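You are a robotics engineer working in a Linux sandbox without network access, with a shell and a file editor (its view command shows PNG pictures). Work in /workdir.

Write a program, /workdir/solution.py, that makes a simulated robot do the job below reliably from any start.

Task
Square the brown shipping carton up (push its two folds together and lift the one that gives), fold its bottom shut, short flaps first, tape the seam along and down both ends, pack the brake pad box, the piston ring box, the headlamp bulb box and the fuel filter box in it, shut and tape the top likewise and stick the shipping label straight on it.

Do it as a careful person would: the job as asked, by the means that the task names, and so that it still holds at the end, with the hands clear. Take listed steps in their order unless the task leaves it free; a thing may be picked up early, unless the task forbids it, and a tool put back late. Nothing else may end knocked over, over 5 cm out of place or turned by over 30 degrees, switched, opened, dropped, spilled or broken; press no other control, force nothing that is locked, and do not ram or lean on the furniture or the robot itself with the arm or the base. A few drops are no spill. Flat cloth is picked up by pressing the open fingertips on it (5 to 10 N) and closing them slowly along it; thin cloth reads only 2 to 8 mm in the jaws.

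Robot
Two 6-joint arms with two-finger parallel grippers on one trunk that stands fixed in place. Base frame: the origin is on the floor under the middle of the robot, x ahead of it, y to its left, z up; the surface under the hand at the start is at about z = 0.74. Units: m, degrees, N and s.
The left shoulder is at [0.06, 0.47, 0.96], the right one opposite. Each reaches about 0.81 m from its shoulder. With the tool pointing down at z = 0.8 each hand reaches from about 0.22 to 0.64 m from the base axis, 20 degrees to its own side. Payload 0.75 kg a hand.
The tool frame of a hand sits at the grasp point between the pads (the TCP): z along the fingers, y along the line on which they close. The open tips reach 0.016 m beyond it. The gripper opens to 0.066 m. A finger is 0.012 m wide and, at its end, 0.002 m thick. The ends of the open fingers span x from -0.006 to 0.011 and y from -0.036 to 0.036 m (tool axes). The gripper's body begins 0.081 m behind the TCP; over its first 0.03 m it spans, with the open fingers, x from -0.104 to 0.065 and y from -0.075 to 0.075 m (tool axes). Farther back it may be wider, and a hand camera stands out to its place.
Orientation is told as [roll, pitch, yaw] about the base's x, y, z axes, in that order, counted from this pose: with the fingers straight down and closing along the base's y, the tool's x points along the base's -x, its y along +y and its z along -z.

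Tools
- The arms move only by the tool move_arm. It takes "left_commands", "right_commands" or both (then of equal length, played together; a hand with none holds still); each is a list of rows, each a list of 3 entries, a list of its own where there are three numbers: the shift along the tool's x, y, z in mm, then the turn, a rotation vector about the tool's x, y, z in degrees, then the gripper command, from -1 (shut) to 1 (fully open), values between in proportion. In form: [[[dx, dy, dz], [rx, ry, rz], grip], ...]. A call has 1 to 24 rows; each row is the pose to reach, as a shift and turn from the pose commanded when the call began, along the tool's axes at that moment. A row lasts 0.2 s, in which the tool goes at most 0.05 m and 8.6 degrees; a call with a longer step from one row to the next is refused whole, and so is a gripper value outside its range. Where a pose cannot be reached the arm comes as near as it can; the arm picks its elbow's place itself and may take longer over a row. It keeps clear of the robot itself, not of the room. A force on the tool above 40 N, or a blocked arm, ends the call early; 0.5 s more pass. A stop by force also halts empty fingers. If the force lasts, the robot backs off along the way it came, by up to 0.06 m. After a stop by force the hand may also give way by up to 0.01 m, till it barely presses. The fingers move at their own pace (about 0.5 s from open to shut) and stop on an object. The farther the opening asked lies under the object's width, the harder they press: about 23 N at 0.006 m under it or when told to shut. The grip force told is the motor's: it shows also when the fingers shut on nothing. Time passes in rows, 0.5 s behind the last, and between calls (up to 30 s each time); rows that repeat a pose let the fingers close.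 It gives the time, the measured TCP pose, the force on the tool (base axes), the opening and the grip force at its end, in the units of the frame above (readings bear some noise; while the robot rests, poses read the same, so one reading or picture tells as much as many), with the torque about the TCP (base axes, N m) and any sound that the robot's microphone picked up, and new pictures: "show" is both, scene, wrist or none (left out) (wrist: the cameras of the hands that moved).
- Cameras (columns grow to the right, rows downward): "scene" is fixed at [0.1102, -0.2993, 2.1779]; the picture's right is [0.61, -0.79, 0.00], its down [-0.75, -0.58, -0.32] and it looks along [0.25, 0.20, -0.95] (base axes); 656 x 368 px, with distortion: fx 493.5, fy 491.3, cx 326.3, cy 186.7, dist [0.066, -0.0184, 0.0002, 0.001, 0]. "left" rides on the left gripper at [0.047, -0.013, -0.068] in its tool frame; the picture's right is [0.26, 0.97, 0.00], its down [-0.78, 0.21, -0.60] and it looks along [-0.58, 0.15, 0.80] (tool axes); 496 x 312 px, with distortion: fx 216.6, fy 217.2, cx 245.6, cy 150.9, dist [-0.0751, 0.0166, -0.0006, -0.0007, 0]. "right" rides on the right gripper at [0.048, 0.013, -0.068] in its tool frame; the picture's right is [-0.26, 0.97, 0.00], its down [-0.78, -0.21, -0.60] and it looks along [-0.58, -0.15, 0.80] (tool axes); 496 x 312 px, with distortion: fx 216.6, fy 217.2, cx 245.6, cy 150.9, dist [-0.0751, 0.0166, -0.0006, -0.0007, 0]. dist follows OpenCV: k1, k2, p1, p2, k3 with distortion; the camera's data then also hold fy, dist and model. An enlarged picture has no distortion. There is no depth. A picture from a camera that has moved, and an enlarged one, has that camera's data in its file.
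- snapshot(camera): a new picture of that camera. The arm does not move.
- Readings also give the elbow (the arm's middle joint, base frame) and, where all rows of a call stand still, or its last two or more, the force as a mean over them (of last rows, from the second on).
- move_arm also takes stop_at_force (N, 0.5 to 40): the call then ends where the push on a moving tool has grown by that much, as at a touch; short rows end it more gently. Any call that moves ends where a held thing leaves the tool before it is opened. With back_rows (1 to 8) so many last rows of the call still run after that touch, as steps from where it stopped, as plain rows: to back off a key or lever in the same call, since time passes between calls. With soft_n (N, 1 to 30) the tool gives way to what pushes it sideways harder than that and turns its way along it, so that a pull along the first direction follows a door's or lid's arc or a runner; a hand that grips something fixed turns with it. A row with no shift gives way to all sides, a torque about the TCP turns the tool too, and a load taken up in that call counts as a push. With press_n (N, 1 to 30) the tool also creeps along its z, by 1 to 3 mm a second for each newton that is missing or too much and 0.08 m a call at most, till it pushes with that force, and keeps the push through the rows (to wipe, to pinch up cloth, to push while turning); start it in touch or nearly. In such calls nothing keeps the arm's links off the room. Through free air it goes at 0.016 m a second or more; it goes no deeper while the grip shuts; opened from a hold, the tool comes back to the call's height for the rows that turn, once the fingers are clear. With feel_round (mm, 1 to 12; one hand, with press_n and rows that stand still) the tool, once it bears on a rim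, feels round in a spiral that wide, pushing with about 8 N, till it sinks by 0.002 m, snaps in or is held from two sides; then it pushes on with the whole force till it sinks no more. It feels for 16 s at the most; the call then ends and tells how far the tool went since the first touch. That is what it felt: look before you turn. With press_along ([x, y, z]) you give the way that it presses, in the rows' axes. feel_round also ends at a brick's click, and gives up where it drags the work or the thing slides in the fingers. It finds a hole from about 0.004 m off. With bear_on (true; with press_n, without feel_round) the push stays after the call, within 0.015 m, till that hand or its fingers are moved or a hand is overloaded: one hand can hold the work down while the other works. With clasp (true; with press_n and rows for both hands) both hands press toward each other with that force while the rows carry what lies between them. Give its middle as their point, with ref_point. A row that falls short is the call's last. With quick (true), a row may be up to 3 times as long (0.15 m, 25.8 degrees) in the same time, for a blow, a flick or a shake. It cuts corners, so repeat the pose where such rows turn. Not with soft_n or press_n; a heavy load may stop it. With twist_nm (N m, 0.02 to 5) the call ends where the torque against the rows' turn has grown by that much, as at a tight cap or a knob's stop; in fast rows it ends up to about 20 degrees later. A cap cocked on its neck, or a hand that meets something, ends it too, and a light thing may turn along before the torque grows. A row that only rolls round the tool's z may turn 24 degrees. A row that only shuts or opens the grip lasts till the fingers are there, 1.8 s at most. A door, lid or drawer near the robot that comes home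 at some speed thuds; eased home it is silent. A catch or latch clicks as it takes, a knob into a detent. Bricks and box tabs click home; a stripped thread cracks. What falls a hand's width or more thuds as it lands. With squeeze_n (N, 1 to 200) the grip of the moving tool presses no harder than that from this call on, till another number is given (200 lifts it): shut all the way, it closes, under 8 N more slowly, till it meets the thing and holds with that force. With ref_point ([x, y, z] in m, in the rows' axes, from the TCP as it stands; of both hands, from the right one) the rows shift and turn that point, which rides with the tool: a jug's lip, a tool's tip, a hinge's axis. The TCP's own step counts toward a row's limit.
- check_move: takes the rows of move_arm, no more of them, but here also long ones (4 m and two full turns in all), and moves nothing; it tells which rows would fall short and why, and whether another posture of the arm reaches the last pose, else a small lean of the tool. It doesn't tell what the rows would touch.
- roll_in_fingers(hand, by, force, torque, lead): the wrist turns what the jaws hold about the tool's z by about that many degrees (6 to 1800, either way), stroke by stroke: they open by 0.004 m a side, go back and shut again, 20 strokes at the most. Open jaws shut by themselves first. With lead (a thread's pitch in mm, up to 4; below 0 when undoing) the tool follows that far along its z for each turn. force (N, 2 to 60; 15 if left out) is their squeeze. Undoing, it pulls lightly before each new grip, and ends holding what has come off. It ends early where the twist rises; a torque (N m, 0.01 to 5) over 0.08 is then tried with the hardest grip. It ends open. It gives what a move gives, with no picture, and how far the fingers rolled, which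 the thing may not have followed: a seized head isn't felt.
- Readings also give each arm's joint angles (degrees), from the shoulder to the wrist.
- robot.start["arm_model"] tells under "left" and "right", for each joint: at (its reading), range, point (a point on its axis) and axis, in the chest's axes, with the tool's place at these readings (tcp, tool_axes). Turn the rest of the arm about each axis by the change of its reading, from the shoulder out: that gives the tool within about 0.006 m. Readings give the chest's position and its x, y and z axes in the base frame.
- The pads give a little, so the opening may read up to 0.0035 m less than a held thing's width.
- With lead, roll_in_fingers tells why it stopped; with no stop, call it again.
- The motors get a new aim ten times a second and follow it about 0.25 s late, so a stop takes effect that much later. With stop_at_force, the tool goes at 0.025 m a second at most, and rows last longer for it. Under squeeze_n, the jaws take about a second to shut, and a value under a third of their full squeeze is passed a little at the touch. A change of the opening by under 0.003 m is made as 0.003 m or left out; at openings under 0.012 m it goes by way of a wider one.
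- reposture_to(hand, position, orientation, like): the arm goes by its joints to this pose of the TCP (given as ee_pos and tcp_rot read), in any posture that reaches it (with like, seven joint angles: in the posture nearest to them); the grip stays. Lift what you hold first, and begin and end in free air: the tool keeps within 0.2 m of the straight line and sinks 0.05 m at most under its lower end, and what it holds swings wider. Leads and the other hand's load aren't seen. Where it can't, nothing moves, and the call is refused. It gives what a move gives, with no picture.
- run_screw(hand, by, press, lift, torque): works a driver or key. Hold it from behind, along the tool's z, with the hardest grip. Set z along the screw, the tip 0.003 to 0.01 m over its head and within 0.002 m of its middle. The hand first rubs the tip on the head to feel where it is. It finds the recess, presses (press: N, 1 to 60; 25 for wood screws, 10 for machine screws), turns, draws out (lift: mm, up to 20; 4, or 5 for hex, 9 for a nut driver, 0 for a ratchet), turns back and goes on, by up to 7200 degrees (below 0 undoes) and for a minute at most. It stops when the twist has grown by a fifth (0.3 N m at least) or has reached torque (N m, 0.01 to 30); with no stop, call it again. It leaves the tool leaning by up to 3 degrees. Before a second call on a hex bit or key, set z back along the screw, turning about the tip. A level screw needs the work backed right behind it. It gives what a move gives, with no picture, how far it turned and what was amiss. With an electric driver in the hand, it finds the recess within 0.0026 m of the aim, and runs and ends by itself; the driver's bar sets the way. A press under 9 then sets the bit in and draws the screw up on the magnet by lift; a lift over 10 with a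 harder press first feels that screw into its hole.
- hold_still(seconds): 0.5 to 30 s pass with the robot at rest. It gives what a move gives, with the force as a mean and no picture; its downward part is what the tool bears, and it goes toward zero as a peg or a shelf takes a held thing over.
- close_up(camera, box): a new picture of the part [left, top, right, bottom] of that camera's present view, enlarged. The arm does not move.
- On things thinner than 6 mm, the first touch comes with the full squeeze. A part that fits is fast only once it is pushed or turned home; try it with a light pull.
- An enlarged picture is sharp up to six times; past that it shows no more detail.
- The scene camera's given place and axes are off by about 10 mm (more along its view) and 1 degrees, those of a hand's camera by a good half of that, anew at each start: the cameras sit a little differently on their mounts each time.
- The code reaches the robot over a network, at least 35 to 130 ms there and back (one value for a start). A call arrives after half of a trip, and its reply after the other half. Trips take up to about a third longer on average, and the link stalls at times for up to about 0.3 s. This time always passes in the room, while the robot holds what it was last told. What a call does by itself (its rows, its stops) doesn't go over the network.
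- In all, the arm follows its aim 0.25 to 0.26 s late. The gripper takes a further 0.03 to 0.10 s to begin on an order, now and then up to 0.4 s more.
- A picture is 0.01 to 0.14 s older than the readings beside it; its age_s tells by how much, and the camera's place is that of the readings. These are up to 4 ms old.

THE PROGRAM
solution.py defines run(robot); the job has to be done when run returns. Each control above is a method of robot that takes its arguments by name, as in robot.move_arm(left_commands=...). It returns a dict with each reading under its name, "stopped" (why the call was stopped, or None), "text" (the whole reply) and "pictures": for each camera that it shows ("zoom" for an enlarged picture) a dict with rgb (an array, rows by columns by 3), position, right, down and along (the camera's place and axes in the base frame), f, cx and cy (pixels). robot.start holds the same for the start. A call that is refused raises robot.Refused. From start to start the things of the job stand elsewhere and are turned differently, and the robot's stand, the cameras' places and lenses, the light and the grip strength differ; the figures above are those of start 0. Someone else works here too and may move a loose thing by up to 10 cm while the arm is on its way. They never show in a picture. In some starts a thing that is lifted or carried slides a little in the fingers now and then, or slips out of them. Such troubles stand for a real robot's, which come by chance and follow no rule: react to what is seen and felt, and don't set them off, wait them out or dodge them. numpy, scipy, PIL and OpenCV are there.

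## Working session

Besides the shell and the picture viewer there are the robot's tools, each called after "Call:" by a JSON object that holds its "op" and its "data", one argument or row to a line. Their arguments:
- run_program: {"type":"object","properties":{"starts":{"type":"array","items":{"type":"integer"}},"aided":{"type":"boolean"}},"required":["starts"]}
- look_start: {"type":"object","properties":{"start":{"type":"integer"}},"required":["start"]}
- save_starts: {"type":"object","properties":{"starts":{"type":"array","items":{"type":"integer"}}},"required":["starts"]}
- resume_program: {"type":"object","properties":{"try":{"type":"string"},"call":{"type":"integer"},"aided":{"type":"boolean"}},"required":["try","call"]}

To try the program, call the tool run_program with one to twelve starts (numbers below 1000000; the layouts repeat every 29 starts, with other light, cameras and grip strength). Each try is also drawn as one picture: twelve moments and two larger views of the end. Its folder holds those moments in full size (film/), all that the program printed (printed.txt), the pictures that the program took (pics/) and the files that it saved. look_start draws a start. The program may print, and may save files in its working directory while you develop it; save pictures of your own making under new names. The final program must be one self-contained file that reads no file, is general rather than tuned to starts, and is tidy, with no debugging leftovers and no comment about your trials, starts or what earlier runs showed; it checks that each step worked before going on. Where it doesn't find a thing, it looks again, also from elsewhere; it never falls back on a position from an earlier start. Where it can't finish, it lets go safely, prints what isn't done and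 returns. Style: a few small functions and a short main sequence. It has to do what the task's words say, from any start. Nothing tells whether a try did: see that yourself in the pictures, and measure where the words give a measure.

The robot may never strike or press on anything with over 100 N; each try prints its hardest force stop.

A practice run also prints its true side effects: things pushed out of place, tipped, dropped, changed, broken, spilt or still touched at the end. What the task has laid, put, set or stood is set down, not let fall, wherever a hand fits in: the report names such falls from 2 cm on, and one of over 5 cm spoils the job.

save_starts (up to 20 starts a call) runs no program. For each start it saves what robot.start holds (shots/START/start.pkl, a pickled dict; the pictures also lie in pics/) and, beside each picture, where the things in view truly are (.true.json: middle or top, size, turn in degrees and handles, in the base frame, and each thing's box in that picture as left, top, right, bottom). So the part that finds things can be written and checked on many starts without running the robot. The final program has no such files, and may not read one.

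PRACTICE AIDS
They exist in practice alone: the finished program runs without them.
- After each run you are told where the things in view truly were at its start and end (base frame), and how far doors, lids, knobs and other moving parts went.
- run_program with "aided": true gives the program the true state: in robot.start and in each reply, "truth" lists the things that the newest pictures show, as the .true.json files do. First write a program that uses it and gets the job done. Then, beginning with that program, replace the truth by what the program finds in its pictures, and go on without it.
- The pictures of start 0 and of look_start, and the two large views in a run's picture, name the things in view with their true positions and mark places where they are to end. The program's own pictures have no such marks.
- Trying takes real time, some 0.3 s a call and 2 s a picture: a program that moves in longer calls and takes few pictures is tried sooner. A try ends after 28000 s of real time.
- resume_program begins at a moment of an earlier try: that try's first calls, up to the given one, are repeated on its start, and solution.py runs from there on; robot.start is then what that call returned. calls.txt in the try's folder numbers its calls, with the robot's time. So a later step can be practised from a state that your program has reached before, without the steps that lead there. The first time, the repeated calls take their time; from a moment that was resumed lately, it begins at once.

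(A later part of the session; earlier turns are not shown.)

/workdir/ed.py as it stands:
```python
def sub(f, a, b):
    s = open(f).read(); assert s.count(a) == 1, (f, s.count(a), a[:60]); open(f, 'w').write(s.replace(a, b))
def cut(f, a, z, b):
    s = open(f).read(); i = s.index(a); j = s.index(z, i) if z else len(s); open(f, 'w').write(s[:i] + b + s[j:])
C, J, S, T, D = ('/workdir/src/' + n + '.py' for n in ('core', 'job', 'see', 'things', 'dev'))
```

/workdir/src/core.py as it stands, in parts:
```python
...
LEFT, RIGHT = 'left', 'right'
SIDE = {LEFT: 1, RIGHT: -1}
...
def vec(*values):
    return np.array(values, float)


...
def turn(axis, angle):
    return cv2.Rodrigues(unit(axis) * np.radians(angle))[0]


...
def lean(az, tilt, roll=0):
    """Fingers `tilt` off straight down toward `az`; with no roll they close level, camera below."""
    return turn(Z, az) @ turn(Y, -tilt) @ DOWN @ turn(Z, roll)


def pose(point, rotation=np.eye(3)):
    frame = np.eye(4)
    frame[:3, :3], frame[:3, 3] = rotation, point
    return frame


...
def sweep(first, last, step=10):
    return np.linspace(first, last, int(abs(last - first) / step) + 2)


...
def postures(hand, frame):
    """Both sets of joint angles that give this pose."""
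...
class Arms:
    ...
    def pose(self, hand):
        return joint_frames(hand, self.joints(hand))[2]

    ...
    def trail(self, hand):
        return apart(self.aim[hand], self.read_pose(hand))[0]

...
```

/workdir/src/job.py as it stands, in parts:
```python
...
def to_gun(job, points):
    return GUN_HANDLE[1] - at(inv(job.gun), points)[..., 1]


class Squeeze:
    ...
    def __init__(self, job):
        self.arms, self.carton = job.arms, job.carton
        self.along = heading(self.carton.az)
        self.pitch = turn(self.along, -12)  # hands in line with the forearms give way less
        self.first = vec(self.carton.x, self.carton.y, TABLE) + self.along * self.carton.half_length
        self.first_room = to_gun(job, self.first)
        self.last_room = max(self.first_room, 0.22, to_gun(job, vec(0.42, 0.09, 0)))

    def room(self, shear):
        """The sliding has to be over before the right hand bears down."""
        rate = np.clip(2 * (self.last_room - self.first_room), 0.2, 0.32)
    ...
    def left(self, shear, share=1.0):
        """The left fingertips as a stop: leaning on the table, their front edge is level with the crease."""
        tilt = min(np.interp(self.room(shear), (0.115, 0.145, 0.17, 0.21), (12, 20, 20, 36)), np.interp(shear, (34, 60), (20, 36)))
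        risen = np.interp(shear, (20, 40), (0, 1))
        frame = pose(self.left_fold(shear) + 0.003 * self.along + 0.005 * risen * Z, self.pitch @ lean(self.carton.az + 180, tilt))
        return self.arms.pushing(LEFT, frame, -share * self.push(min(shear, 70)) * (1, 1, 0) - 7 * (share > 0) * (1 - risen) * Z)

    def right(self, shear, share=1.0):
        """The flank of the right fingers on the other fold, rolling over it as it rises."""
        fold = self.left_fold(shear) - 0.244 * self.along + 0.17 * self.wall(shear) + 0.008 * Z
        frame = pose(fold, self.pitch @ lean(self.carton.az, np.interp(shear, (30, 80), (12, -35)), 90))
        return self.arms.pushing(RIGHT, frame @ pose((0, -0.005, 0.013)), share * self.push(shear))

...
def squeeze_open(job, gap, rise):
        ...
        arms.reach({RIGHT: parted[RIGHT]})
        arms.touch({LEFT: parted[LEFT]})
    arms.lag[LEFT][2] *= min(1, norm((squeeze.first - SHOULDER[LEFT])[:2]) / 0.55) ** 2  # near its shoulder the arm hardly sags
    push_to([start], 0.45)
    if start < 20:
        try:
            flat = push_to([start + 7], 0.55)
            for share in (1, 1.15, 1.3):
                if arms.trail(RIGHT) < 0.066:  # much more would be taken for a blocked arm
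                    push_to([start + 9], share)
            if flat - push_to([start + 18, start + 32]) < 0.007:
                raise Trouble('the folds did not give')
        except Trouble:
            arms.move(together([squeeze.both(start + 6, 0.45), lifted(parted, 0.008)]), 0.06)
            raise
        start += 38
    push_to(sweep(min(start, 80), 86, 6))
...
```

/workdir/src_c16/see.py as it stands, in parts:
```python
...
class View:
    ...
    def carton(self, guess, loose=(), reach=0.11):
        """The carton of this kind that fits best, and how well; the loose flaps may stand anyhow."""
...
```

```bash
cd /workdir && sed -n 1,168p src/job.py; sed -n 316,480p src/job.py
```

```text
# ---------------------------------------------------------------- the job

# For each look at the flat carton: the hand's heading off the arm's, its tilt and roll, and its distance.
VIEWPOINTS = ((60, 55, -160, 0.2), (0, 20, -60, 0.2), (-60, 40, -60, 0.22), (30, 40, 60, 0.22),
              (-30, 40, 0, 0.26), (60, 55, 160, 0.2), (-30, 55, 120, 0.2))


def viewpoint(target, rotation, distance):
    """The pose in which a hand's camera sees a point clear of the open fingers."""
    return pose(target - rotation @ vec(-0.4 * distance, 0, distance), rotation)


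def first_found(what, least, fits):
    """The first of these fits that shows well enough; later ones, and the looks that they need, are not made."""
    for found, merit in fits:
        if merit > least:
            return found
    raise Trouble(f'the {what} was not found')


class Job:
    """The robot and what is known of its things."""

    def __init__(self, robot):
        self.arms = Arms(robot)
        self.sight = Sight(robot, self.arms)
        self.carton = self.place = self.gun = self.gun_home = self.board = self.lane = None
        self.goods, self.bare = {}, []
        self.arms.obstacles = {'table and boards': (pose(vec(0, 0, TABLE)), vec(2, 2, 0.07)),
                               'stand': (pose(vec(-0.1, 0, TABLE)), vec(0.27, 0.6, 0.1)),
                               'back of the table': (pose(vec(0.9, 0, TABLE)), vec(0.2, 1, 0.25))}

    def clear_view(self, frame, half, hands=SIDE):
        """Swings arms aside until they hide nothing of this box from the scene camera."""
        points = at(frame, half * list(product(*(np.linspace(-1, 1, int(size / 0.03) + 2) for size in half))))
        for hand in hands:
            now = self.arms.joints(hand)
            bends = [raised(now, up)[1:3] for up in (0, 15, 35)] + [(12, 77)]
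            choices = [vec(swing, *bend, *now[3:]) for swing in np.arange(now[0], -110, -12) for bend in bends]
            choices = [now] + [joints for joints in choices if self.arms.clearance(hand, joints) > 0.04]
            self.arms.swing(hand, min(choices, key=lambda joints: self.sight.hidden(points, *arm_balls(hand, joints)).sum()))

    def peer(self, hand, target, rotation, distance):
        self.arms.grip({hand: OPEN}, 1)
        self.arms.travel(hand, viewpoint(target, rotation, distance))
        return self.sight.wrist(hand)

    def views(self, frame, half, hands=SIDE):
        """Views of a box: from the scene camera, and then from several sides with the nearest of the hands that are free."""
        self.clear_view(frame, half, hands)
        middle = frame[:3, 3]
        yield self.sight.scene(middle, 0.12 + 0.9 * half.max())
        for hand in sorted(hands, key=lambda hand: SIDE[hand] * (0.1 - middle[1]))[:1]:
            for az in (-20, 25):
                yield self.peer(hand, middle, lean(azimuth(middle - SHOULDER[hand]) + az, 10), 0.26)

    def expect(self, **changes):
        self.carton = replace(self.carton, **changes)
        self.arms.obstacles['carton'] = self.carton.bounds()

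    def look(self, *others, loose=(), hands=SIDE):
        """Measures the carton anew; it stands as expected or in one of these other ways."""
        frame, half = self.carton.bounds()
        self.expect(**vars(first_found('carton', 6, (max((view.carton(guess, loose) for guess in (self.carton, *others)), key=second)
                                                     for view in self.views(frame, half + 0.01, hands)))))
        return self.carton

    def confirm(self):
        """With the hands about to take hold, checks that nobody has moved the carton."""
        view = self.sight.scene(self.carton.point(0, 0, 0), 0.3)
        carton, merit = view.carton(self.carton)
        if apart(carton.level, self.carton.level)[0] > 0.012 and merit > 5 + view.support(carton_faces(self.carton, view.eye)):
            self.expect(**vars(carton))
            raise Trouble('the carton was moved')

    def attempt(self, action, what, tries=3, hands=SIDE):
        """Repeats an action until it goes without trouble."""
        for _ in range(tries):
            try:
                return action()
            except Trouble as trouble:
                print(f'Trouble in trying to {what}: {trouble}')
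                self.arms.withdraw(hands)
        raise Trouble(f'could not {what}')

    def until(self, done, action, what, tries=3):
        """Repeats an action until its check passes."""
        for _ in range(tries):
            if done():
                return
            with suppress(Trouble):
                self.attempt(action, what, 1)
        if not done():
            raise Trouble(f'could not {what}')


def work_place(gun, distance):
    """A place on the table beside the tape board that both arms reach, side on to the left shoulder."""
    handle = at(gun, GUN_HANDLE)
    places = [vec(x, y, 0.96) for x in np.arange(max(0.345, handle[0] - 0.022), 0.5, 0.005)
              for y in handle[1] - np.arange(0.235, 0.4, 0.005)]
    best = min(places, key=lambda place: 3 * abs(norm(place - SHOULDER[LEFT]) - distance) + abs(place[0] - 0.38)
               + 5 * max(norm(place - SHOULDER[RIGHT]) - 0.635, 0))
    return dict(x=best[0], y=best[1], az=azimuth(best - SHOULDER[LEFT]) + 99)


def is_easy(arms, hand, frame):
    joints = postures(hand, frame)[0]
    return (0.25 < stretch(hand, frame) < REACH and joint_room(hand, [frame], joints) > 6
            and abs(joints[4]) > 20 and arms.clearance(hand, joints) > 0.035)


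def find_flat_carton(job):
    carton = first_found('carton', 9, (view.flat_carton() for view in job.views(pose(vec(0.43, 0, TABLE)), vec(0.2, 0.33, 0.02))))
    job.carton, job.arms.obstacles['carton'] = carton, carton.bounds()
    return carton


def feel_carton(job, hand):
    """The joint angles with the fingertips set down on the flat carton."""
    spot = job.carton.point(0.12 * SIDE[hand], 0, -0.002)
    frame = pose(spot, lean(azimuth(spot - SHOULDER[hand]), 8))
    job.arms.grip({hand: SHUT}, 1)
    job.arms.travel(hand, shifted(frame, 0.04 * Z), frame)
    job.arms.touch({hand: frame})
    joints = job.arms.joints(hand)
    job.arms.withdraw([hand])
    return joints


def calibrate(job):
    """Looks at the flat carton from many sides with both hands, since the joints lie degrees off their readings."""
    arms, carton, shots = job.arms, find_flat_carton(job), []
    arms.grip({LEFT: OPEN, RIGHT: OPEN}, 1)
    for hand, side in SIDE.items():
        target = carton.point(0.06 * side, 0, 0)
        for az, tilt, roll, distance in VIEWPOINTS:
            frame = viewpoint(target, lean(azimuth(target - SHOULDER[hand]) + side * az, tilt, side * roll), distance)
            if is_easy(arms, hand, frame):
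                arms.swing(hand, postures(hand, frame)[0])
                view = job.sight.wrist(hand)
                shots.append((hand, arms.joints(hand), view))
        if norm(find_flat_carton(job).point(0.2, 0, 0) - carton.point(0.2, 0, 0)) > 0.012:
            raise Trouble('the carton was moved')
    shots.append((SCENE, None, job.sight.scene(carton.point(0, 0, 0), 0.33)))
    job.expect(**vars(job.sight.calibrate(carton, shots, {hand: feel_carton(job, hand) for hand in SIDE})))


def find_gun(job, hands=SIDE):
    guess, reach = (vec(0.62, 0.26, 0), (0.14, 0.17)) if job.gun is None else (place_of(job.gun), (0.12, 0.12))
    views = job.views(pose(vec(*guess[:2], TABLE) + (-0.15, 0.04, 0)), vec(0.08, 0, 0.03) + (*reach, 0), hands)
    job.gun = first_found('tape gun', 9, (view.gun(guess, reach) for view in views))


def survey(job):
    job.attempt(lambda: calibrate(job), 'calibrate the arms')
    find_gun(job)
    board = first_found('spares board', 9, (view.find([sheet(SPARES_BOARD)], BOARD, vec(0.48, -0.38, 0), (0.16, 0.18), range(0, 180, 8))
                                            for view in job.views(pose(vec(0.48, -0.38, TABLE)), vec(0.2, 0.24, 0.02))))
    job.gun_home, job.place, job.board = job.gun, work_place(job.gun, 0.52), (board, vec(*SPARES_BOARD / 2, 0.05))


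def to_gun(job, points):
    return GUN_HANDLE[1] - at(inv(job.gun), points)[..., 1]


def open_up(job, gap, rise):
    if job.carton.shear == FLAT and norm(shift := best_shift(job)) > 0.006:
        drag(job, shift)
        job.look()
    squeeze_open(job, gap, rise)


def square_up(job):
    gaps, rises = cycle((0.008, 0.008, 0.012)), cycle((0, 0.004))
    job.until(lambda: is_square(job), lambda: open_up(job, next(gaps), next(rises)), 'square the carton up', tries=10)


def turn_up(job):
    """Pinches a short flap of the lying carton and stands it at the work place, that end up."""
    arms, carton = job.arms, job.carton
    goal = replace(carton, lying=False, **job.place)
    sagged = replace(goal, shear=90 if goal.based else 78).hinge(NEAR) @ inv(goal.hinge(NEAR))  # its weight skews an open tube
    goal = sagged @ goal.frame
    pinch = pose(carton.on_flap(NEAR, carton.flaps[NEAR], FLAP - 0.03))
    pinch = inv(carton.frame) @ pose(pinch[:3, 3] + 0.02 * Z, lean(carton.az - 90, 45))
    lifted, above = shifted(carton.frame, 0.06 * Z), shifted(goal, 0.04 * Z)
    way = [shifted(blend(lifted, above, share), 0.045 * np.sin(np.pi * share) * Z) @ pinch for share in np.linspace(0, 1, 9)]
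    arms.grip({RIGHT: 0.4}, 1)
    arms.travel(RIGHT, backed(carton.frame @ pinch, 0.08), *way)
    arms.reach({RIGHT: backed(carton.frame @ pinch, 0.055)})
    job.confirm()
    arms.reach({RIGHT: carton.frame @ pinch}, 0.08)
    arms.grip({RIGHT: SHUT})
    arms.move({RIGHT: way}, 0.2, 42)
    arms.move({RIGHT: shifted(goal @ pinch, 0.003 * Z)}, 0.04)
    arms.grip({RIGHT: 0.2})
    arms.move({RIGHT: backed(arms.goal(RIGHT), 0.08)})
    job.expect(lying=False, **job.place)


def stand_up(job):
    before = job.carton
    job.until(lambda: not job.look(before).lying, lambda: turn_up(job), 'stand the carton up')


def together(steps):
    return {hand: [step[hand] for step in steps] for hand in SIDE}


def lifted(frames, height):
    return {hand: shifted(frame, height * Z) for hand, frame in frames.items()}


def come_down(job, steps, lift=0.07):
    """Lowers both hands to the first of these pairs of poses, in postures that suit them all."""
    arms = job.arms
    for hand, path in together(steps).items():
        arms.travel(hand, shifted(path[0], lift * Z), *path)
    arms.reach(lifted(steps[0], lift / 2 + 0.01))
    job.confirm()
    arms.reach(steps[0], tolerance=0.004)


def pinching_long_flaps(carton, angle):
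    return {hand: carton.hinge(flap) @ pose(0 * Z, turn(Y, -angle)) @ pose((FLAP - 0.026) * Z, lean(-90 * SIDE[hand], -22 * SIDE[hand]))
            for hand, flap in LONG_FLAPS.items()}


def carry_and_spread(job):
    """Pinches both long flaps, takes the carton to the work place, trues it and bends the flaps out of the way."""
    arms, carton = job.arms, job.carton
    goal = replace(carton, shear=90, **job.place)
    past = replace(goal, shear=90 + np.clip(0.8 * (90 - carton.shear), -15, 15))
    angle = min(np.mean(carton.flaps[2:]), -6)
    found = {hand: pinching_long_flaps(carton, min(carton.flaps[flap], -6))[hand] for hand, flap in LONG_FLAPS.items()}
    steps = [found, lifted(found, 0.02), lifted(pinching_long_flaps(past, angle), 0.02)]
    steps += [pinching_long_flaps(past, bent) for bent in sweep(angle, -48)]
    arms.grip({LEFT: 0.4, RIGHT: 0.4}, 1)
    come_down(job, steps)
    arms.grip({LEFT: SHUT, RIGHT: SHUT})
    arms.move(together(steps[1:]), 0.08)
    arms.wait(4)
    if not all(map(arms.holds, SIDE)):
        raise Trouble('a long flap is not between the fingers')
    arms.move(together([pinching_long_flaps(goal, bent) for bent in sweep(-48, -28)]), 0.08)
    arms.grip({LEFT: 0.2, RIGHT: 0.2})
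    arms.move({hand: backed(arms.goal(hand), 0.07) for hand in SIDE})
    job.expect(shear=90, flaps=(*carton.flaps[:2], -25, -25), **job.place)


def in_place(job):
    carton, place = job.look(loose=[flap for flap in LONG_FLAPS.values() if job.carton.flaps[flap] > -18]), job.place
    return (np.hypot(carton.x - place['x'], carton.y - place['y']) < 0.02 and abs(carton.az - place['az']) < 6
            and abs(carton.shear - 90) < 8 and max(carton.flaps[2:]) < -10 and sum(carton.flaps[2:]) < -32)


def spread(job):
    job.until(lambda: in_place(job), lambda: carry_and_spread(job), 'put the carton in place with its long flaps spread')


def folding(carton, flap, angle, force):
    """A force square to a flap."""
    return carton.on_flap(flap, angle, 0, -force) - carton.on_flap(flap, angle, 0)


def jaw_width(angle):
    return np.interp(angle, (62, 95), (0.042, 0.024))


def at_end(carton, hand, tilt, *spot):
    """A hand at a spot on its short flap, leaning in and closing along the seam."""
    flap = SHORT_FLAPS[hand]
    return pose(carton.on_flap(flap, *spot) + 0.008 * heading(carton.az + 90), lean(azimuth(-carton.hinge(flap)[:3, 0]), tilt, -90 * SIDE[hand]))


def bend_in(job):
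    """Straddles both short flaps and bends them so far that they spring back to level.

    An upright flap would shove the light carton along, so it is first bent alone, with the other hand against the opposite wall.
    """
    def placed(hand, angle):
        if hand not in flaps:
            return at_end(carton, hand, 40, 0, -0.02, np.interp(angle - start, (-14, 0), (0.03, 0.003)))
        state = replace(carton, shear=np.interp(angle, (5, 60), (carton.shear, 90)))
        tilt = np.interp(angle, (20, 60, 110, 150), (18, 26, 22, 6))
        return at_end(state, hand, tilt, angle, 0.06, 0.002) @ pose(-SIDE[hand] * jaw_width(angle) / 2 * Y)

    def push(hand, angle):
        force = np.interp(angle - flaps.get(hand, start), (-4, 12), (0, 4.5))
        return folding(carton, SHORT_FLAPS[hand], *((angle, force) if hand in flaps else (0, force * np.interp(angle, (20, 80), (1, 0)))))

    def hands(angle):
        return {hand: placed(hand, angle) for hand in SIDE}

    spread(job)
    arms, carton = job.arms, job.carton
    flaps = {hand: carton.flaps[SHORT_FLAPS[hand]] for hand in (RIGHT, LEFT)}
    flaps = next(({hand: angle} for hand, angle in flaps.items() if angle < 30), flaps)
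    start, last = min(flaps.values()), 156 if len(flaps) == 2 else 108
    angles = (start, *sweep(start + 10, last, 15), last)
    arms.grip({hand: opened(jaw_width(start - 14)) if hand in flaps else SHUT for hand in SIDE}, 1)
    come_down(job, [*map(hands, (start - 14, *angles))])
    for angle in angles:
        arms.grips.update({hand: opened(jaw_width(angle)) for hand in flaps})
        arms.track(hands(angle), {hand: push(hand, angle) for hand in SIDE}, firm=False)
    arms.wait(3.5)
    arms.relax()
    way = [{hand: placed(hand, angle if hand in flaps else start - 14) for hand in SIDE} for angle in sweep(last - 6, 95, 20)]
    arms.move(together([*way, lifted(way[-1], 0.13)]), 0.1)
    rests = {SHORT_FLAPS[hand]: 0.58 * last for hand in flaps}
    job.expect(flaps=tuple(rests.get(flap, angle) for flap, angle in enumerate(carton.flaps)))


def fold_short_flaps(job):
    job.until(lambda: min(job.look(loose=SHORT_FLAPS.values()).flaps[:2]) > 83, lambda: bend_in(job), 'fold the short flaps', tries=6)


def on_top(job, along, across, az=58, tilt=54):
    """The right hand's pose on the shut carton, coming from its right side."""
    return pose(job.carton.point(along, across, FACE + 0.003), lean(job.carton.az + az, tilt))


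def bear_on(arms, frame, force):
    height = max(arms.pose(RIGHT)[2, 3] - frame[2, 3], 0.016)
    arms.reach({RIGHT: shifted(frame, height * Z)}, 0.08, 0.004)
    arms.lag[RIGHT][2] = SAG
    arms.move({RIGHT: [shifted(frame, 0.01 * Z), arms.pushing(RIGHT, frame, -force * Z)]}, 0.04)


def spanning_seam(job):
```

```bash
cd /workdir && python3 t24.py 2>&1 | tail -30
```

```text
0 (0.430,0.002) az 90 sh room 0.147 [(19, 31, 53), (35, 28, 59), (42, 26, 63)]
1 (0.396,0.019) az 81 sh room 0.12 [(22, 32, 57), (39, 28, 66), (46, 26, 71)]
2 (0.429,-0.058) az 85 s room 0.147 [(24, 28, 65), (40, 25, 73), (47, 22, 75)]
3 (0.405,-0.103) az 84 s room 0.147 [(24, 27, 66), (39, 23, 74), (46, 21, 75)]
4 (0.410,-0.032) az 90 s room 0.131 [(17, 33, 50), (33, 30, 57), (39, 28, 61)]
5 (0.433,-0.010) az 95 s room 0.098 [(16, 31, 50), (30, 29, 56), (37, 27, 60)]
6 (0.435,-0.077) az 97 s room 0.129 [(13, 29, 52), (27, 27, 54), (34, 25, 57)]
7 (0.433,-0.075) az 81 s room 0.118 [(30, 22, 75), (46, 18, 75), (53, 15, 75)]
8 (0.434,-0.005) az 89 s room 0.153 [(20, 30, 55), (36, 27, 62), (43, 25, 66)]
9 (0.432,-0.043) az 102  room 0.146 [(8, 31, 41), (23, 33, 41), (29, 31, 44)]
10 (0.417,-0.060) az 94 s room 0.099 [(15, 28, 53), (29, 26, 57), (36, 24, 61)]
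11 (0.429,0.005) az 95 sh room 0.194 [(14, 33, 44), (30, 30, 49), (36, 28, 52)]
12 (0.437,0.002) az 99 sh room 0.133 [(12, 32, 42), (27, 31, 46), (34, 29, 50)]
13 (0.403,-0.104) az 90 s room 0.104 [(18, 25, 60), (32, 22, 65), (39, 20, 69)]
14 (0.424,-0.085) az 103  room 0.131 [(6, 31, 46), (20, 29, 43), (26, 28, 45)]
15 (0.390,-0.141) az 93 s room 0.131 [(14, 26, 55), (27, 23, 57), (34, 22, 60)]
16 (0.387,0.069) az 101 s room 0.108 [(6, 4, 36), (22, 36, 34), (29, 34, 37)]
17 (0.424,0.037) az 86 sh room 0.114 [(22, 31, 56), (38, 27, 65), (45, 25, 71)]
18 (0.397,-0.084) az 80 s room 0.12 [(27, 25, 73), (42, 21, 75), (50, 18, 75)]
19 (0.420,-0.098) az 90 s room 0.147 [(19, 28, 57), (33, 25, 64), (40, 23, 68)]
20 (0.430,-0.008) az 90 s room 0.107 [(19, 31, 55), (35, 28, 63), (42, 26, 68)]
21 (0.438,-0.123) az 95 s room 0.173 [(15, 29, 55), (29, 26, 59), (36, 24, 62)]
22 (0.397,0.103) az 85 sh room 0.099 [(19, 25, 47), (36, 33, 55), (43, 31, 60)]
23 (0.401,0.074) az 111 s room 0.122 [(1, 38, 42), (15, 36, 31), (22, 36, 31)]
24 (0.420,-0.098) az 90 s room 0.147 [(19, 28, 57), (33, 25, 64), (40, 23, 68)]
25 (0.437,-0.113) az 83 s room 0.146 [(29, 22, 75), (44, 17, 75), (52, 14, 75)]
26 (0.438,-0.119) az 109  room 0.16 [(1, 31, 43), (14, 30, 38), (21, 29, 38)]
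27 (0.432,0.053) az 90 sh room 0.146 [(20, 31, 52), (35, 28, 57), (42, 26, 61)]
28 (0.434,0.051) az 82 sh room 0.146 [(28, 28, 66), (43, 25, 73), (50, 22, 75)]
```

```bash
cd /workdir && sed -n 480,941p src/job.py
```

```text
def spanning_seam(job):
    return on_top(job, -0.067, 0.003, 40)


def beside_seam(job):
    return on_top(job, -0.01, -0.062)


def bend_shut(job):
    """Folds both long flaps down with fingertips that stand square enough to grip; the right hand then spans the seam."""
    arms, carton = job.arms, job.carton
    askew = azimuth(carton.point(0, 0, 0) - SHOULDER[LEFT]) + 24  # in line with the forearm the wrist would have to flip

    def hands(angle, off=0.003):
        radius, tilt = np.interp(angle, (50, 90), (0.066, 0.056)), np.interp(angle, (0, 60), (66, 42))
        ways = {LEFT: askew, RIGHT: carton.az + np.interp(angle, (20, 80), (72, 58))}
        return {hand: pose(carton.on_flap(flap, angle, radius, off), lean(ways[hand], tilt)) for hand, flap in LONG_FLAPS.items()}

    def pushes(angle, force):
        return {hand: folding(carton, flap, angle, force) for hand, flap in LONG_FLAPS.items()}

    start = min(*carton.flaps[2:], SPRUNG[LEFT_FLAP])
    angles = sweep(start, 90, 9)
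    later = [{**hands(90), RIGHT: frame} for frame in (spanning_seam(job), beside_seam(job))]
    arms.grip({LEFT: SHUT, RIGHT: SHUT}, 1)
    come_down(job, [hands(start, 0.035), *map(hands, angles), *later], 0.08)
    for angle in angles:
        arms.track(hands(angle), pushes(angle, np.interp(angle - start, (0, 30), (1, 4.5))), firm=False)
    last = hands(90)
    arms.track(last, pushes(90, 10))
    job.expect(flaps=(90, 90, 90, 90))
    arms.wait(4)
    arms.shift({RIGHT: 0.062 * Z}, 0.05)
    arms.grip({RIGHT: OPEN}, 1)
    bear_on(arms, spanning_seam(job), 12)
    arms.move({LEFT: [shifted(last[LEFT], 0.02 * Z), backed(last[LEFT], 0.12)]})


def shut_and_hold(job):
    job.look(replace(job.carton, flaps=SPRUNG), loose=LONG_FLAPS.values())
    bend_shut(job)
    view = next(job.views(*job.carton.bounds(), [LEFT]))
    (carton, merit), (_, against) = (view.carton(replace(job.carton, flaps=(90, 90, 90, left)), reach=0.01) for left in (90, SPRUNG[LEFT_FLAP]))
    if against > merit + 10 or job.arms.pose(RIGHT)[2, 3] > carton.point(0, 0, FACE + 0.016)[2]:
        raise Trouble('a long flap is not down')
    if merit > 6 and apart(carton.level, job.carton.level)[0] < 0.015:
        job.expect(**vars(carton))


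def steady(job):
    """Bears on the carton beside the seam with the right hand, so that the gun neither pushes it away nor tips it."""
    job.arms.grip({RIGHT: SHUT}, 1)
    job.arms.travel(RIGHT, shifted(beside_seam(job), 0.04 * Z))
    bear_on(job.arms, beside_seam(job), 15)


def gun_at(job, along, up, tilt, across=0.0, side=0.0):
    """The left hand's pose for the gun's roller here on the carton, its handle tilted forward and to the left."""
    upright = np.column_stack([-Z, -X, Y])
    return job.carton.frame @ pose(vec(along, across, up), turn(Y, tilt) @ upright @ turn(Y, side)) @ GUN_HELD


def gun_grip(job):
    """The left hand's pose on the lying gun, leant off the carton as far as the hand's width calls for."""
    grip, room = job.gun @ GUN_GRIP, to_gun(job, job.carton.point(0.124, 0.089, 0))
    return turned(grip, grip[:3, 3], job.gun[:3, 0], -np.interp(room, (0.068, 0.096), (15, 0)))


def gun_way(job):
    """From above the gun's place to the carton's left side."""
    grip = gun_grip(job)
    return [shifted(grip, 0.13 * Z + 0.04 * job.gun[:3, 0]), pose(vec(*grip[:2, 3], 1.04), lean(0, 5, 180)),
            gun_at(job, 0.04, 0.1, 10, 0.18)]


def grasp(arms, hand, grip, look, height):
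    """Lowers an open hand to a grip, once a look from just above finds the thing between the fingers."""
    for _ in range(3):
        arms.reach({hand: shifted(grip, height * Z)}, 0.08)
        before, grip = grip, look()
        if np.less(apart(before, grip), (0.006, 5)).all():
            arms.reach({hand: shifted(grip, 0.6 * height * Z)}, 0.08)
            arms.approach({hand: grip})
            return arms.reach({hand: grip})
    raise Trouble('it does not keep its place')


def check_hold(arms, hand, width):
    if abs(arms.opening(hand) - width) > 0.007:
        arms.grip({hand: OPEN})
        raise Trouble('the fingers missed it')


def take_gun(job):
    """Lifts the handle in an easy grip, so that it swings to its stop on the hand, and only then grips hard."""
    def look():
        job.gun = first_found('tape gun', 3, [job.sight.wrist(LEFT).gun(place_of(job.gun), (0.04, 0.04))])
        return gun_grip(job)

    arms = job.arms
    find_gun(job, [LEFT])
    arms.grip({LEFT: OPEN}, 1)
    arms.travel(LEFT, shifted(gun_grip(job), 0.12 * Z), gun_grip(job), *gun_way(job))
    grasp(arms, LEFT, look(), look, 0.055)
    arms.grip({LEFT: SHUT}, 7, squeeze_n=18)
    check_hold(arms, LEFT, 0.02)
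    way = gun_way(job)
    arms.move({LEFT: [shifted(gun_grip(job), 0.07 * Z + 0.012 * job.gun[:3, 0]), way[0]]}, 0.08)
    arms.grip({LEFT: SHUT}, 4, squeeze_n=200)
    arms.tool[LEFT] = inv(GUN_HELD)[:3, 3]
    arms.move({LEFT: way[1:]}, 0.12)


def put_gun_back(job):
    arms, job.gun = job.arms, job.gun_home
    arms.move({LEFT: gun_way(job)[::-1]}, 0.12)
    arms.tool[LEFT] = 0 * Z
    arms.reach({LEFT: shifted(gun_grip(job), 0.004 * Z)}, 0.06)
    arms.grip({LEFT: 0.4})
    arms.move({LEFT: shifted(gun_grip(job), 0.15 * Z)})


def take_hold(job, frame, way, forces):
    """Presses the roller on the card, harder and then to either side, until the tape is heard to take."""
    arms = job.arms
    for aside in np.outer(job.lane + vec(0, 0.016, -0.016), job.carton.frame[:3, 1]):
        arms.relax([LEFT])
        arms.reach({LEFT: shifted(frame, aside - 0.024 * way)}, 0.08, 0.004)
        for force in forces:
            arms.heard = ''
            arms.track({LEFT: shifted(frame, aside)}, {LEFT: force * way})
            if 'rip' in arms.heard:
                return aside, force
        arms.move({LEFT: shifted(frame, aside - 0.024 * way)}, 0.08)
    raise Trouble('the tape did not take')


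def roll_off(job, frames, way, forces, least=0):
    """Lays tape along these poses, close enough to leave no gap, until the roller runs off the edge of the face that it presses on."""
    arms, way = job.arms, job.carton.frame[:3, :3] @ way
    aside, force = take_hold(job, frames[0], way, forces)
    depths = []
    for frame in frames:
        arms.track({LEFT: shifted(frame, aside)}, {LEFT: max(force + 1.5, least) * way})
        depths.append(-arms.error(LEFT, frame) @ way)
        if depths[-1] > np.median(depths) + 0.014:
            break
    arms.relax([LEFT])


def tape_top(job, end):
    """From the middle of the seam to one end."""
    start, tilts = (0.035, (20, 10)) if end > 0 else (0.045, (10, 0))
    job.arms.reach({LEFT: gun_at(job, start, 0.095, tilts[0])}, 0.1, 0.005)
    frames = [gun_at(job, start + end * gone, FACE + 0.012, np.interp(gone, (0, 0.06), tilts), 0, 1)
              for gone in np.arange(0, 0.18 - end * start, 0.013)]
    roll_off(job, frames, -Z, (5, 8, 10), 10)
    job.arms.move({LEFT: gun_at(job, end * 0.165, 0.05, tilts[1])}, 0.08)


def tape_wall(job, end):
    """Down first and then up over the edge, since the roller may be a finger's width higher or lower than the arm reads."""
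    tilt, side = (58, 3) if end > 0 else (-6, 0)
    job.arms.reach({LEFT: [gun_at(job, end * 0.17, 0.09, 10), gun_at(job, end * 0.17, 0.03, tilt, 0, side)]}, 0.1, 0.005)
    frames = [gun_at(job, end * 0.136, up, tilt, 0, side) for up in (0.022, 0.008, -0.006, *np.arange(-0.006, 0.11, 0.007))]
    roll_off(job, frames, -end * X, (3, 5.5, 7, 8.5))
    job.arms.move({LEFT: gun_at(job, end * 0.11, 0.105, tilt, 0, side)}, 0.06)


def lay_tape(job):
    """Makes the strokes that are still wanting. The first holds the flaps, and frees the right hand from the seam."""
    arms = job.arms
    try:
        for stroke, end in job.bare:
            stroke(job, end)
            job.expect(taped=True)
            if arms.grips[RIGHT] == OPEN:
                arms.shift({RIGHT: 0.04 * Z})
                steady(job)
    finally:
        if arms.holds(LEFT):
            roller = at(inv(job.carton.frame) @ arms.pose(LEFT), arms.tool[LEFT])
            arms.shift({LEFT: max(0.11 - roller[2], 0) * Z}, 0.08)
            arms.move({LEFT: gun_at(job, roller[0] / 2, 0.11, 0, 0.1)}, 0.1, 25)
            put_gun_back(job)


def seal(job, lane):
    """The gun sits a little differently in each grip, so each try aims at another lane across the seam."""
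    job.lane = lane
    job.attempt(lambda: (steady if job.carton.taped else shut_and_hold)(job), 'hold the long flaps shut')
    job.attempt(lambda: take_gun(job), 'take the tape gun', hands=[LEFT])
    lay_tape(job)
    job.arms.draw_back(RIGHT)


def shows_tape(spots, *views):
    """Glare can give tape the colour of card in one view."""
    return all(any(view.contrast(spot) > 0.07 for view in views) for spot in spots)


def bare_strokes(job):
    """Looks from above and from both ends, every 2 cm, for strokes that have left a place bare."""
    carton = job.look()
    above = job.sight.scene(carton.point(0, 0, FACE), 0.2)
    for hand, end in SIDE.items():
        job.arms.grip({hand: OPEN}, 1)
        job.arms.travel(hand, pose(carton.point(end * 0.24, 0, FACE + 0.05), lean(carton.az + 90 + 90 * end, 0)))
        view = job.sight.wrist(hand)
        if not shows_tape(carton.frame @ [pose(vec(end * along, 0, FACE)) for along in np.arange(0.01, 0.12, 0.02)], view, above):
            yield tape_top, end
        if not shows_tape(carton.frame @ [pose(vec(end * 0.124, 0, FACE - down), turn(Y, 90 * end)) for down in (0.012, 0.03, 0.048)], view):
            yield tape_wall, end


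def is_sealed(job):
    job.bare = [(stroke, end) for end in (1, -1) for stroke in (tape_top, tape_wall)]
    if job.carton.taped:
        job.expect(flaps=(90, 90, 90, 90))
        job.bare = list(bare_strokes(job))
        job.expect(taped=any((tape_top, end) not in job.bare for end in (1, -1)))
    return not job.bare


def shut_and_tape(job):
    lanes = cycle((0.003, 0.012, -0.007))
    spread(job)
    job.until(lambda: is_sealed(job), lambda: seal(job, next(lanes)), 'shut and tape the carton', tries=6)


def clasping(middle, az, roll, tilt, gap=0.0):
    """Both hands on the end walls; fingertips hold only when they stand nearly square to the card."""
    aims = {LEFT: turn(X, -50) @ lean(180, tilt - 6, 180), RIGHT: turn(X, -38) @ lean(0, tilt)}
    return {hand: pose(middle, turn(Z, az) @ turn(X, roll)) @ pose(side * (0.126 + gap) * X, aims[hand]) for hand, side in SIDE.items()}


def lay_down(job):
    """Clasps the taped carton near one side, so that it swings over when lifted, and lays it down open end first."""
    arms, az, first = job.arms, job.carton.az, job.carton.point(0, 0.06, 0.004)
    goal = Carton(0.44, at(job.gun, GUN_HANDLE)[1] - 0.32, 90, lying=True, based=True)
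    shift = vec(0.39, goal.y, first[2]) - first
    way = [(first, az, 0, 72)] * 2
    way += [(first + share * shift + 0.02 * Z, az + share * (90 - az), 0, 72 + 14 * share) for share in (0, 0.3, 0.6, 1)]
    way += [(vec(x, goal.y, TABLE + height), 90, roll, tilt) for x, height, roll, tilt in (
        (0.405, 0.175, 18, 86), (0.42, 0.192, 36, 86), (0.43, 0.205, 52, 86), (0.44, 0.215, 62, 86),
        (0.44, 0.185, 62, 84), (0.44, 0.16, 62, 80), (0.44, 0.147, 62, 80), (0.44, 0.142, 62, 80))]
    arms.grip({LEFT: SHUT, RIGHT: SHUT}, 1)
    come_down(job, [clasping(*way[0], 0.025), *(clasping(*step) for step in way)], 0.09)
    arms.move(clasping(*way[0]), 0.04)
    for step in way:
        arms.track(clasping(*step), {hand: -9 * side * heading(step[1]) for hand, side in SIDE.items()})
    arms.move(clasping(*way[-1]), 0.05)
    arms.shift({hand: vec(0, 0.02 * side, 0.008) for hand, side in SIDE.items()}, 0.05)
    arms.move(lifted(clasping(*way[-1][:3], 60, 0.04), 0.1))
    job.carton = goal
    job.expect()


def tip_over(job):
    before, tumbled = job.carton, Carton(0.46, job.carton.y, 90, based=True)
    turned_only = replace(before, x=0.46, az=90)
    job.until(lambda: job.look(before, tumbled, turned_only).based, lambda: lay_down(job), 'tip the carton over')
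    job.place = work_place(job.gun, 0.555)


def berth(job, name):
    """Where a box is to stand: three lengthwise in a row and the last across them, clear of the short flaps' swing."""
    across, up, az = {BRAKE: (-0.04, 0, 0), RING: (0.04, 0, 0), BULB: (0, 0, 0), FILTER: (0, GOODS[BULB][2], 90)}[name]
    return job.carton.frame @ pose(vec(0, across, FLOOR + up + GOODS[name][2] / 2), turn(Z, az))


def placing(job, name):
    """The hand's pose at a box's berth, leant off the flaps and toward the shoulder, and its hold on the box."""
    box = berth(job, name)
    across = at(inv(job.carton.frame), box[:3, 3])[1]
    top = (GOODS[name][2] / 2 - 0.017) * Z
    if name == FILTER:
        hold = pose(top, lean(0, 0))
        return within_reach(RIGHT, box @ pose(0 * Z, turn(Z, 180)) @ hold), hold
    hold = pose(top, lean(0, 15))
    return within_reach(RIGHT, box @ pose(abs(across) / 6 * Z, turn(X, 350 * across)) @ hold), hold


def over_flaps(frame):
    return shifted(frame, (TABLE + 0.255 - frame[2, 3]) * Z)


def pick(job, name, destination, hold):
    def effort(box):
        grip = shifted(box @ hold, 0.03 * Z)
        return 20 * apart(grip, within_reach(RIGHT, grip))[1] + norm(postures(RIGHT, grip)[0] - postures(RIGHT, destination)[0])

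    def look():
        seen = first_found(name, 2.5, [job.sight.wrist(RIGHT).box(name, box[2, 3] - GOODS[name][2] / 2)])
        job.goods[name] = pose(seen[:3, 3], box[:3, :3] @ turn(Z, wrapped(azimuth(seen[:3, 0]) - azimuth(box[:3, 0]), 180)))
        return job.goods[name] @ hold

    arms, box = job.arms, min((job.goods[name] @ pose(0 * Z, turn(Z, az)) for az in (0, 180)), key=effort)
    arms.grip({RIGHT: OPEN}, 1)
    arms.travel(RIGHT, shifted(box @ hold, 0.09 * Z), box @ hold)
    grasp(arms, RIGHT, box @ hold, look, 0.04)
    arms.grip({RIGHT: SHUT}, 5)
    check_hold(arms, RIGHT, GOODS[name][1])
    arms.move({RIGHT: [shifted(arms.goal(RIGHT), 0.06 * Z), over_flaps(arms.goal(RIGHT))]})


def lower_into(job, frame, short):
    """Comes down into the carton, to a little short of a pose, and gives the way out."""
    above = shifted(over_flaps(frame), 0.012 * heading(job.carton.az))
    job.arms.travel(RIGHT, above, frame)
    job.arms.reach({RIGHT: [blend(above, frame, 0.7), shifted(frame, short * Z)]}, 0.1)
    return [shifted(frame, 0.03 * Z), above]


def part_boxes(job):
    """Opens the fingers between the two flat boxes, which slides them to the walls."""
    arms, frame = job.arms, job.carton.frame @ pose((FLOOR + 0.008) * Z, lean(0, 15))
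    arms.grip({RIGHT: SHUT}, 1)
    way_out = lower_into(job, frame, 0.03)
    arms.reach({RIGHT: frame}, 0.05)
    for width in (0.02, 0.032, 0.043, 0.02):
        arms.grip({RIGHT: opened(width)}, 1)
    arms.move({RIGHT: way_out})
    job.look()


def put_in(job, name):
    if name == BULB:
        part_boxes(job)
    pick(job, name, *placing(job, name))
    with suppress(Trouble):
        job.confirm()
    arms, frame = job.arms, placing(job, name)[0]
    way_out = lower_into(job, frame, 0.015)
    arms.move({RIGHT: shifted(frame, -0.003 * Z)}, 0.04)
    arms.grip({RIGHT: opened(GOODS[name][1] + 0.014)})
    arms.move({RIGHT: way_out})
    job.goods[name] = berth(job, name)


def inside(job, frame):
    return box_distance(frame[:3, 3], job.carton.level, vec(0.11, 0.08, 1)) < 0


def look_at_box(job, name, place, az, distance):
    floor = BOARD if box_distance(place[:3, 3], *job.board) < 0 else TABLE
    if inside(job, place):
        floor, distance = berth(job, name)[2, 3] - GOODS[name][2] / 2, 0.21
    target = vec(*place[:2, 3], floor + 0.02)
    return job.peer(RIGHT, target, lean(azimuth(target - SHOULDER[RIGHT]) + az, 0), distance).box(name, floor)


def box_sightings(job, name):
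    """Looks for a box where it should be, where less proof will do, then on the board, in the carton and between them."""
    board, carton = job.board[0], job.carton.level
    for az in (-20, 30):
        if name in job.goods:
            box, merit = look_at_box(job, name, job.goods[name], az, 0.13)
            yield box, merit * (2 if merit and apart(box, job.goods[name])[0] < 0.025 else 1)
        for place in (board, carton, pose((board + carton)[:3, 3] / 2)):
            hint, merit = look_at_box(job, name, place, az, 0.24)
            if merit > 1.5 and hint[1, 3] < job.carton.y + 0.13:
                yield look_at_box(job, name, hint, az, 0.13)


def packed(job, name):
    job.look()
    job.goods[name] = first_found(name, 4, box_sightings(job, name))
    return inside(job, job.goods[name])


def pack(job):
    for name in GOODS:
        job.until(lambda: packed(job, name), lambda: put_in(job, name), f'pack the {name}', tries=4)


def label_hand(job, hang):
    """The left hand's pose when the label's free end touches the left flap and the rest stands at this angle."""
    end = job.carton.point(-LABEL[0] / 2, 0.038, FACE + 0.003)
    toward = heading(job.carton.az) * np.cos(np.radians(hang)) + Z * np.sin(np.radians(hang))
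    return pose(end + (LABEL[0] - 0.012) * toward, lean(job.carton.az - 180, 46, -90))


def take_label(job):
    """Pinches the edge that stands out from the feeder, and brings the label over the carton from its far end."""
    guess = place_of(job.gun_home @ pose(GUN_HANDLE + (0.155, 0.164, 0)))
    views = job.views(pose(vec(*guess[:2], FEEDER)), vec(0.1, 0.1, 0.01))
    label = first_found('label', 5, (view.label(FEEDER, guess, (0.11, 0.11)) for view in views))
    label = first_found('label', 5, [job.peer(LEFT, label[:3, 3], lean(0, 30, -90), 0.13).label(FEEDER, place_of(label), (0.03, 0.03))])
    arms, along = job.arms, label[:3, 0]
    pinch, over = label @ pose(vec(0.012 - LABEL[0] / 2, 0, -0.002), lean(0, 68, -90)), shifted(label_hand(job, 40), 0.03 * Z)
    before = shifted(pinch, 0.008 * Z - 0.036 * along)
    way = [shifted(pinch, vec(*rise)) for rise in ((-0.02, 0, 0.04), (-0.04, 0, 0.14))]
    way += [pose(blend(way[-1], over, share)[:3, 3], lean((job.carton.az - 180) * share, 68 - 22 * share, -90)) for share in np.linspace(0.1, 1, 10)]
    arms.grip({LEFT: 0.3}, 1)
    arms.travel(LEFT, shifted(before, 0.08 * Z), before, pinch, *way, label_hand(job, 0))
    arms.reach({LEFT: before})
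    arms.reach({LEFT: pinch}, 0.05)
    arms.grip({LEFT: SHUT}, 4)
    arms.move({LEFT: way[:2]}, 0.05)
    arms.move({LEFT: way[2:]})
    arms.reach({LEFT: over})


def stick_label(job):
    """Lays the label down from its free end, holds it there while the left hand lets go, and presses it on."""
    arms = job.arms
    take_label(job)
    for hang in (40, 30, 20, 10, 0):
        arms.track({LEFT: label_hand(job, hang)})
    arms.grip({RIGHT: SHUT}, 1)
    above = pose(job.carton.point(-0.035, 0.038, FACE + 0.06), lean(job.carton.az + 58, 42))
    arms.travel(RIGHT, above)
    bear_on(arms, on_top(job, -0.035, 0.038, tilt=40), 8)
    arms.grip({LEFT: -0.7})
    last = label_hand(job, 0)
    arms.move({LEFT: [shifted(last, 0.022 * heading(job.carton.az) + 0.008 * Z),
                      pose(job.carton.point(0.08, 0.08, FACE + 0.08), lean(job.carton.az - 160, 35, -65))]}, 0.04)
    for along in (0, 0.04):
        arms.shift({RIGHT: 0.015 * Z})
        bear_on(arms, on_top(job, along, 0.038, tilt=40), 8)
    arms.withdraw()


def is_labelled(job):
    carton = job.look()
    middle = carton.frame @ pose(vec(0, 0.038, FACE))
    label, merit = job.sight.scene(middle[:3, 3], 0.2).label(middle[2, 3], place_of(middle), (0.04, 0.04))
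    if merit > 13 and abs(wrapped(place_of(label)[2] - carton.az, 180)) > 8:
        raise Trouble('the label has stuck askew')
    return merit > 13


def put_label_on(job):
    job.until(lambda: is_labelled(job), lambda: stick_label(job), 'stick the label on')


STEPS = (('find the things', survey),
         ('square the carton up', square_up),
         ('stand it bottom up', stand_up),
         ('spread the long bottom flaps', spread),
         ('fold the short bottom flaps', fold_short_flaps),
         ('shut and tape the bottom', shut_and_tape),
         ('tip it over', tip_over),
         ('stand it top up', stand_up),
         ('spread the long top flaps', spread),
         ('pack the four boxes', pack),
         ('fold the short top flaps', fold_short_flaps),
         ('shut and tape the top', shut_and_tape),
         ('stick the label on', put_label_on))


def run(robot):
    job = Job(robot)
    for done, (_, step) in enumerate(STEPS):
        try:
            step(job)
        except Exception as trouble:
            job.arms.withdraw()
            print(f'Stopped: {trouble}. Not done:', ', '.join(what for what, _ in STEPS[done:]))
            return
    print('The carton is packed, taped and labelled.')
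```

```bash
cd /workdir && cp -r src src_c17 && python3 - <<'E'
from ed import *
sub(J,"""        self.pitch = turn(self.along, -12)  # hands in line with the forearms give way less
""","""        self.pitch = {hand: turn(self.along, -12) for hand in SIDE}  # hands in line with the forearms give way less
""")
sub(J,"""        self.last_room = max(self.first_room, 0.22, to_gun(job, vec(0.42, 0.09, 0)))
""","""        self.last_room = max(self.first_room, 0.22, to_gun(job, vec(0.42, 0.09, 0)))
        if min(abs(postures(LEFT, self.left(shear, 0))[0][4]) for shear in sweep(2, 86, 4)) < 10:
            self.pitch[LEFT] = turn(self.along, 4)  # a straight wrist cannot be steered
""")
sub(J,"self.pitch @ lean(self.carton.az + 180, tilt))","self.pitch[LEFT] @ lean(self.carton.az + 180, tilt))")
sub(J,"frame = pose(fold, self.pitch @ lean(","frame = pose(fold, self.pitch[RIGHT] @ lean(")
sub(J,"if arms.trail(RIGHT) < 0.066:","if arms.trail(RIGHT) < 0.069:")
E
./b.py -l 2 && cat lg.sh && sed -n 1,60p b.py
```

```text
#!/bin/bash
# lg.sh [run] : logs of a run, shortened
r=${1:-$(ls runs | tail -1 | cut -c1-3)}
for d in runs/${r}_*; do echo "# $d"; sed -e 's/ tilt 0.0//; s/ fl \[0 0 0 0\]//; s/; the commanded pose is now the measured one//; s/  */ /g; s/\[ /[/g' $d/log.txt | cut -c1-${W:-170} | grep -v '^ *[~^]*$' | head -${N:-70}; done
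#!/usr/bin/env python3
"""Builds solution.py for development: b.py [-r RUN:START:STEP[:LAST],...] [-l LAST] [-v step,step] [-c CHUNK] [-s] [-x extra.py]"""
import argparse, glob, pickle, base64, os
a = argparse.ArgumentParser(); a.add_argument('-r'); a.add_argument('-l', type=int, default=99); a.add_argument('-v', default='none'); a.add_argument('-c', type=int, default=24)
a.add_argument('-s', action='store_true'); a.add_argument('-p', action='store_true'); a.add_argument('-x'); a.add_argument('-o', default='solution.py'); a = a.parse_args()
R = lambda f: open('/workdir/src/' + f).read() if os.path.exists('/workdir/src/' + f) else ''
head = f'\nVERBOSE, CHUNK, LAST, SAVE, USE_TRUTH = {a.v.split(",")!r}, {a.c}, {a.l}, {a.s}, {not a.p}\n'
if a.r:
    states = []
    for spec in a.r.split(','):
        n, st, k, *last = spec.split(':'); d = glob.glob(f"/workdir/runs/{int(n):03d}_start{st}")[0]; f = open(d + '/state.pkl', 'rb'); got = None
        while True:
            try: s = pickle.load(f)
            except EOFError: break
            if s['k'] == int(k): got = s
        got['last'] = int(last[0]) if last else int(k); states.append(got); print('resume', os.path.basename(d), 'call', got['n'])
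    head += 'STATE = ' + repr(base64.b64encode(pickle.dumps(states))) + '\n'
open('/workdir/' + a.o, 'w').write(R('core.py') + R('things.py') + R('see.py') + R('job.py') + head + R('dev.py') + (open(a.x).read() if a.x else ''))
```

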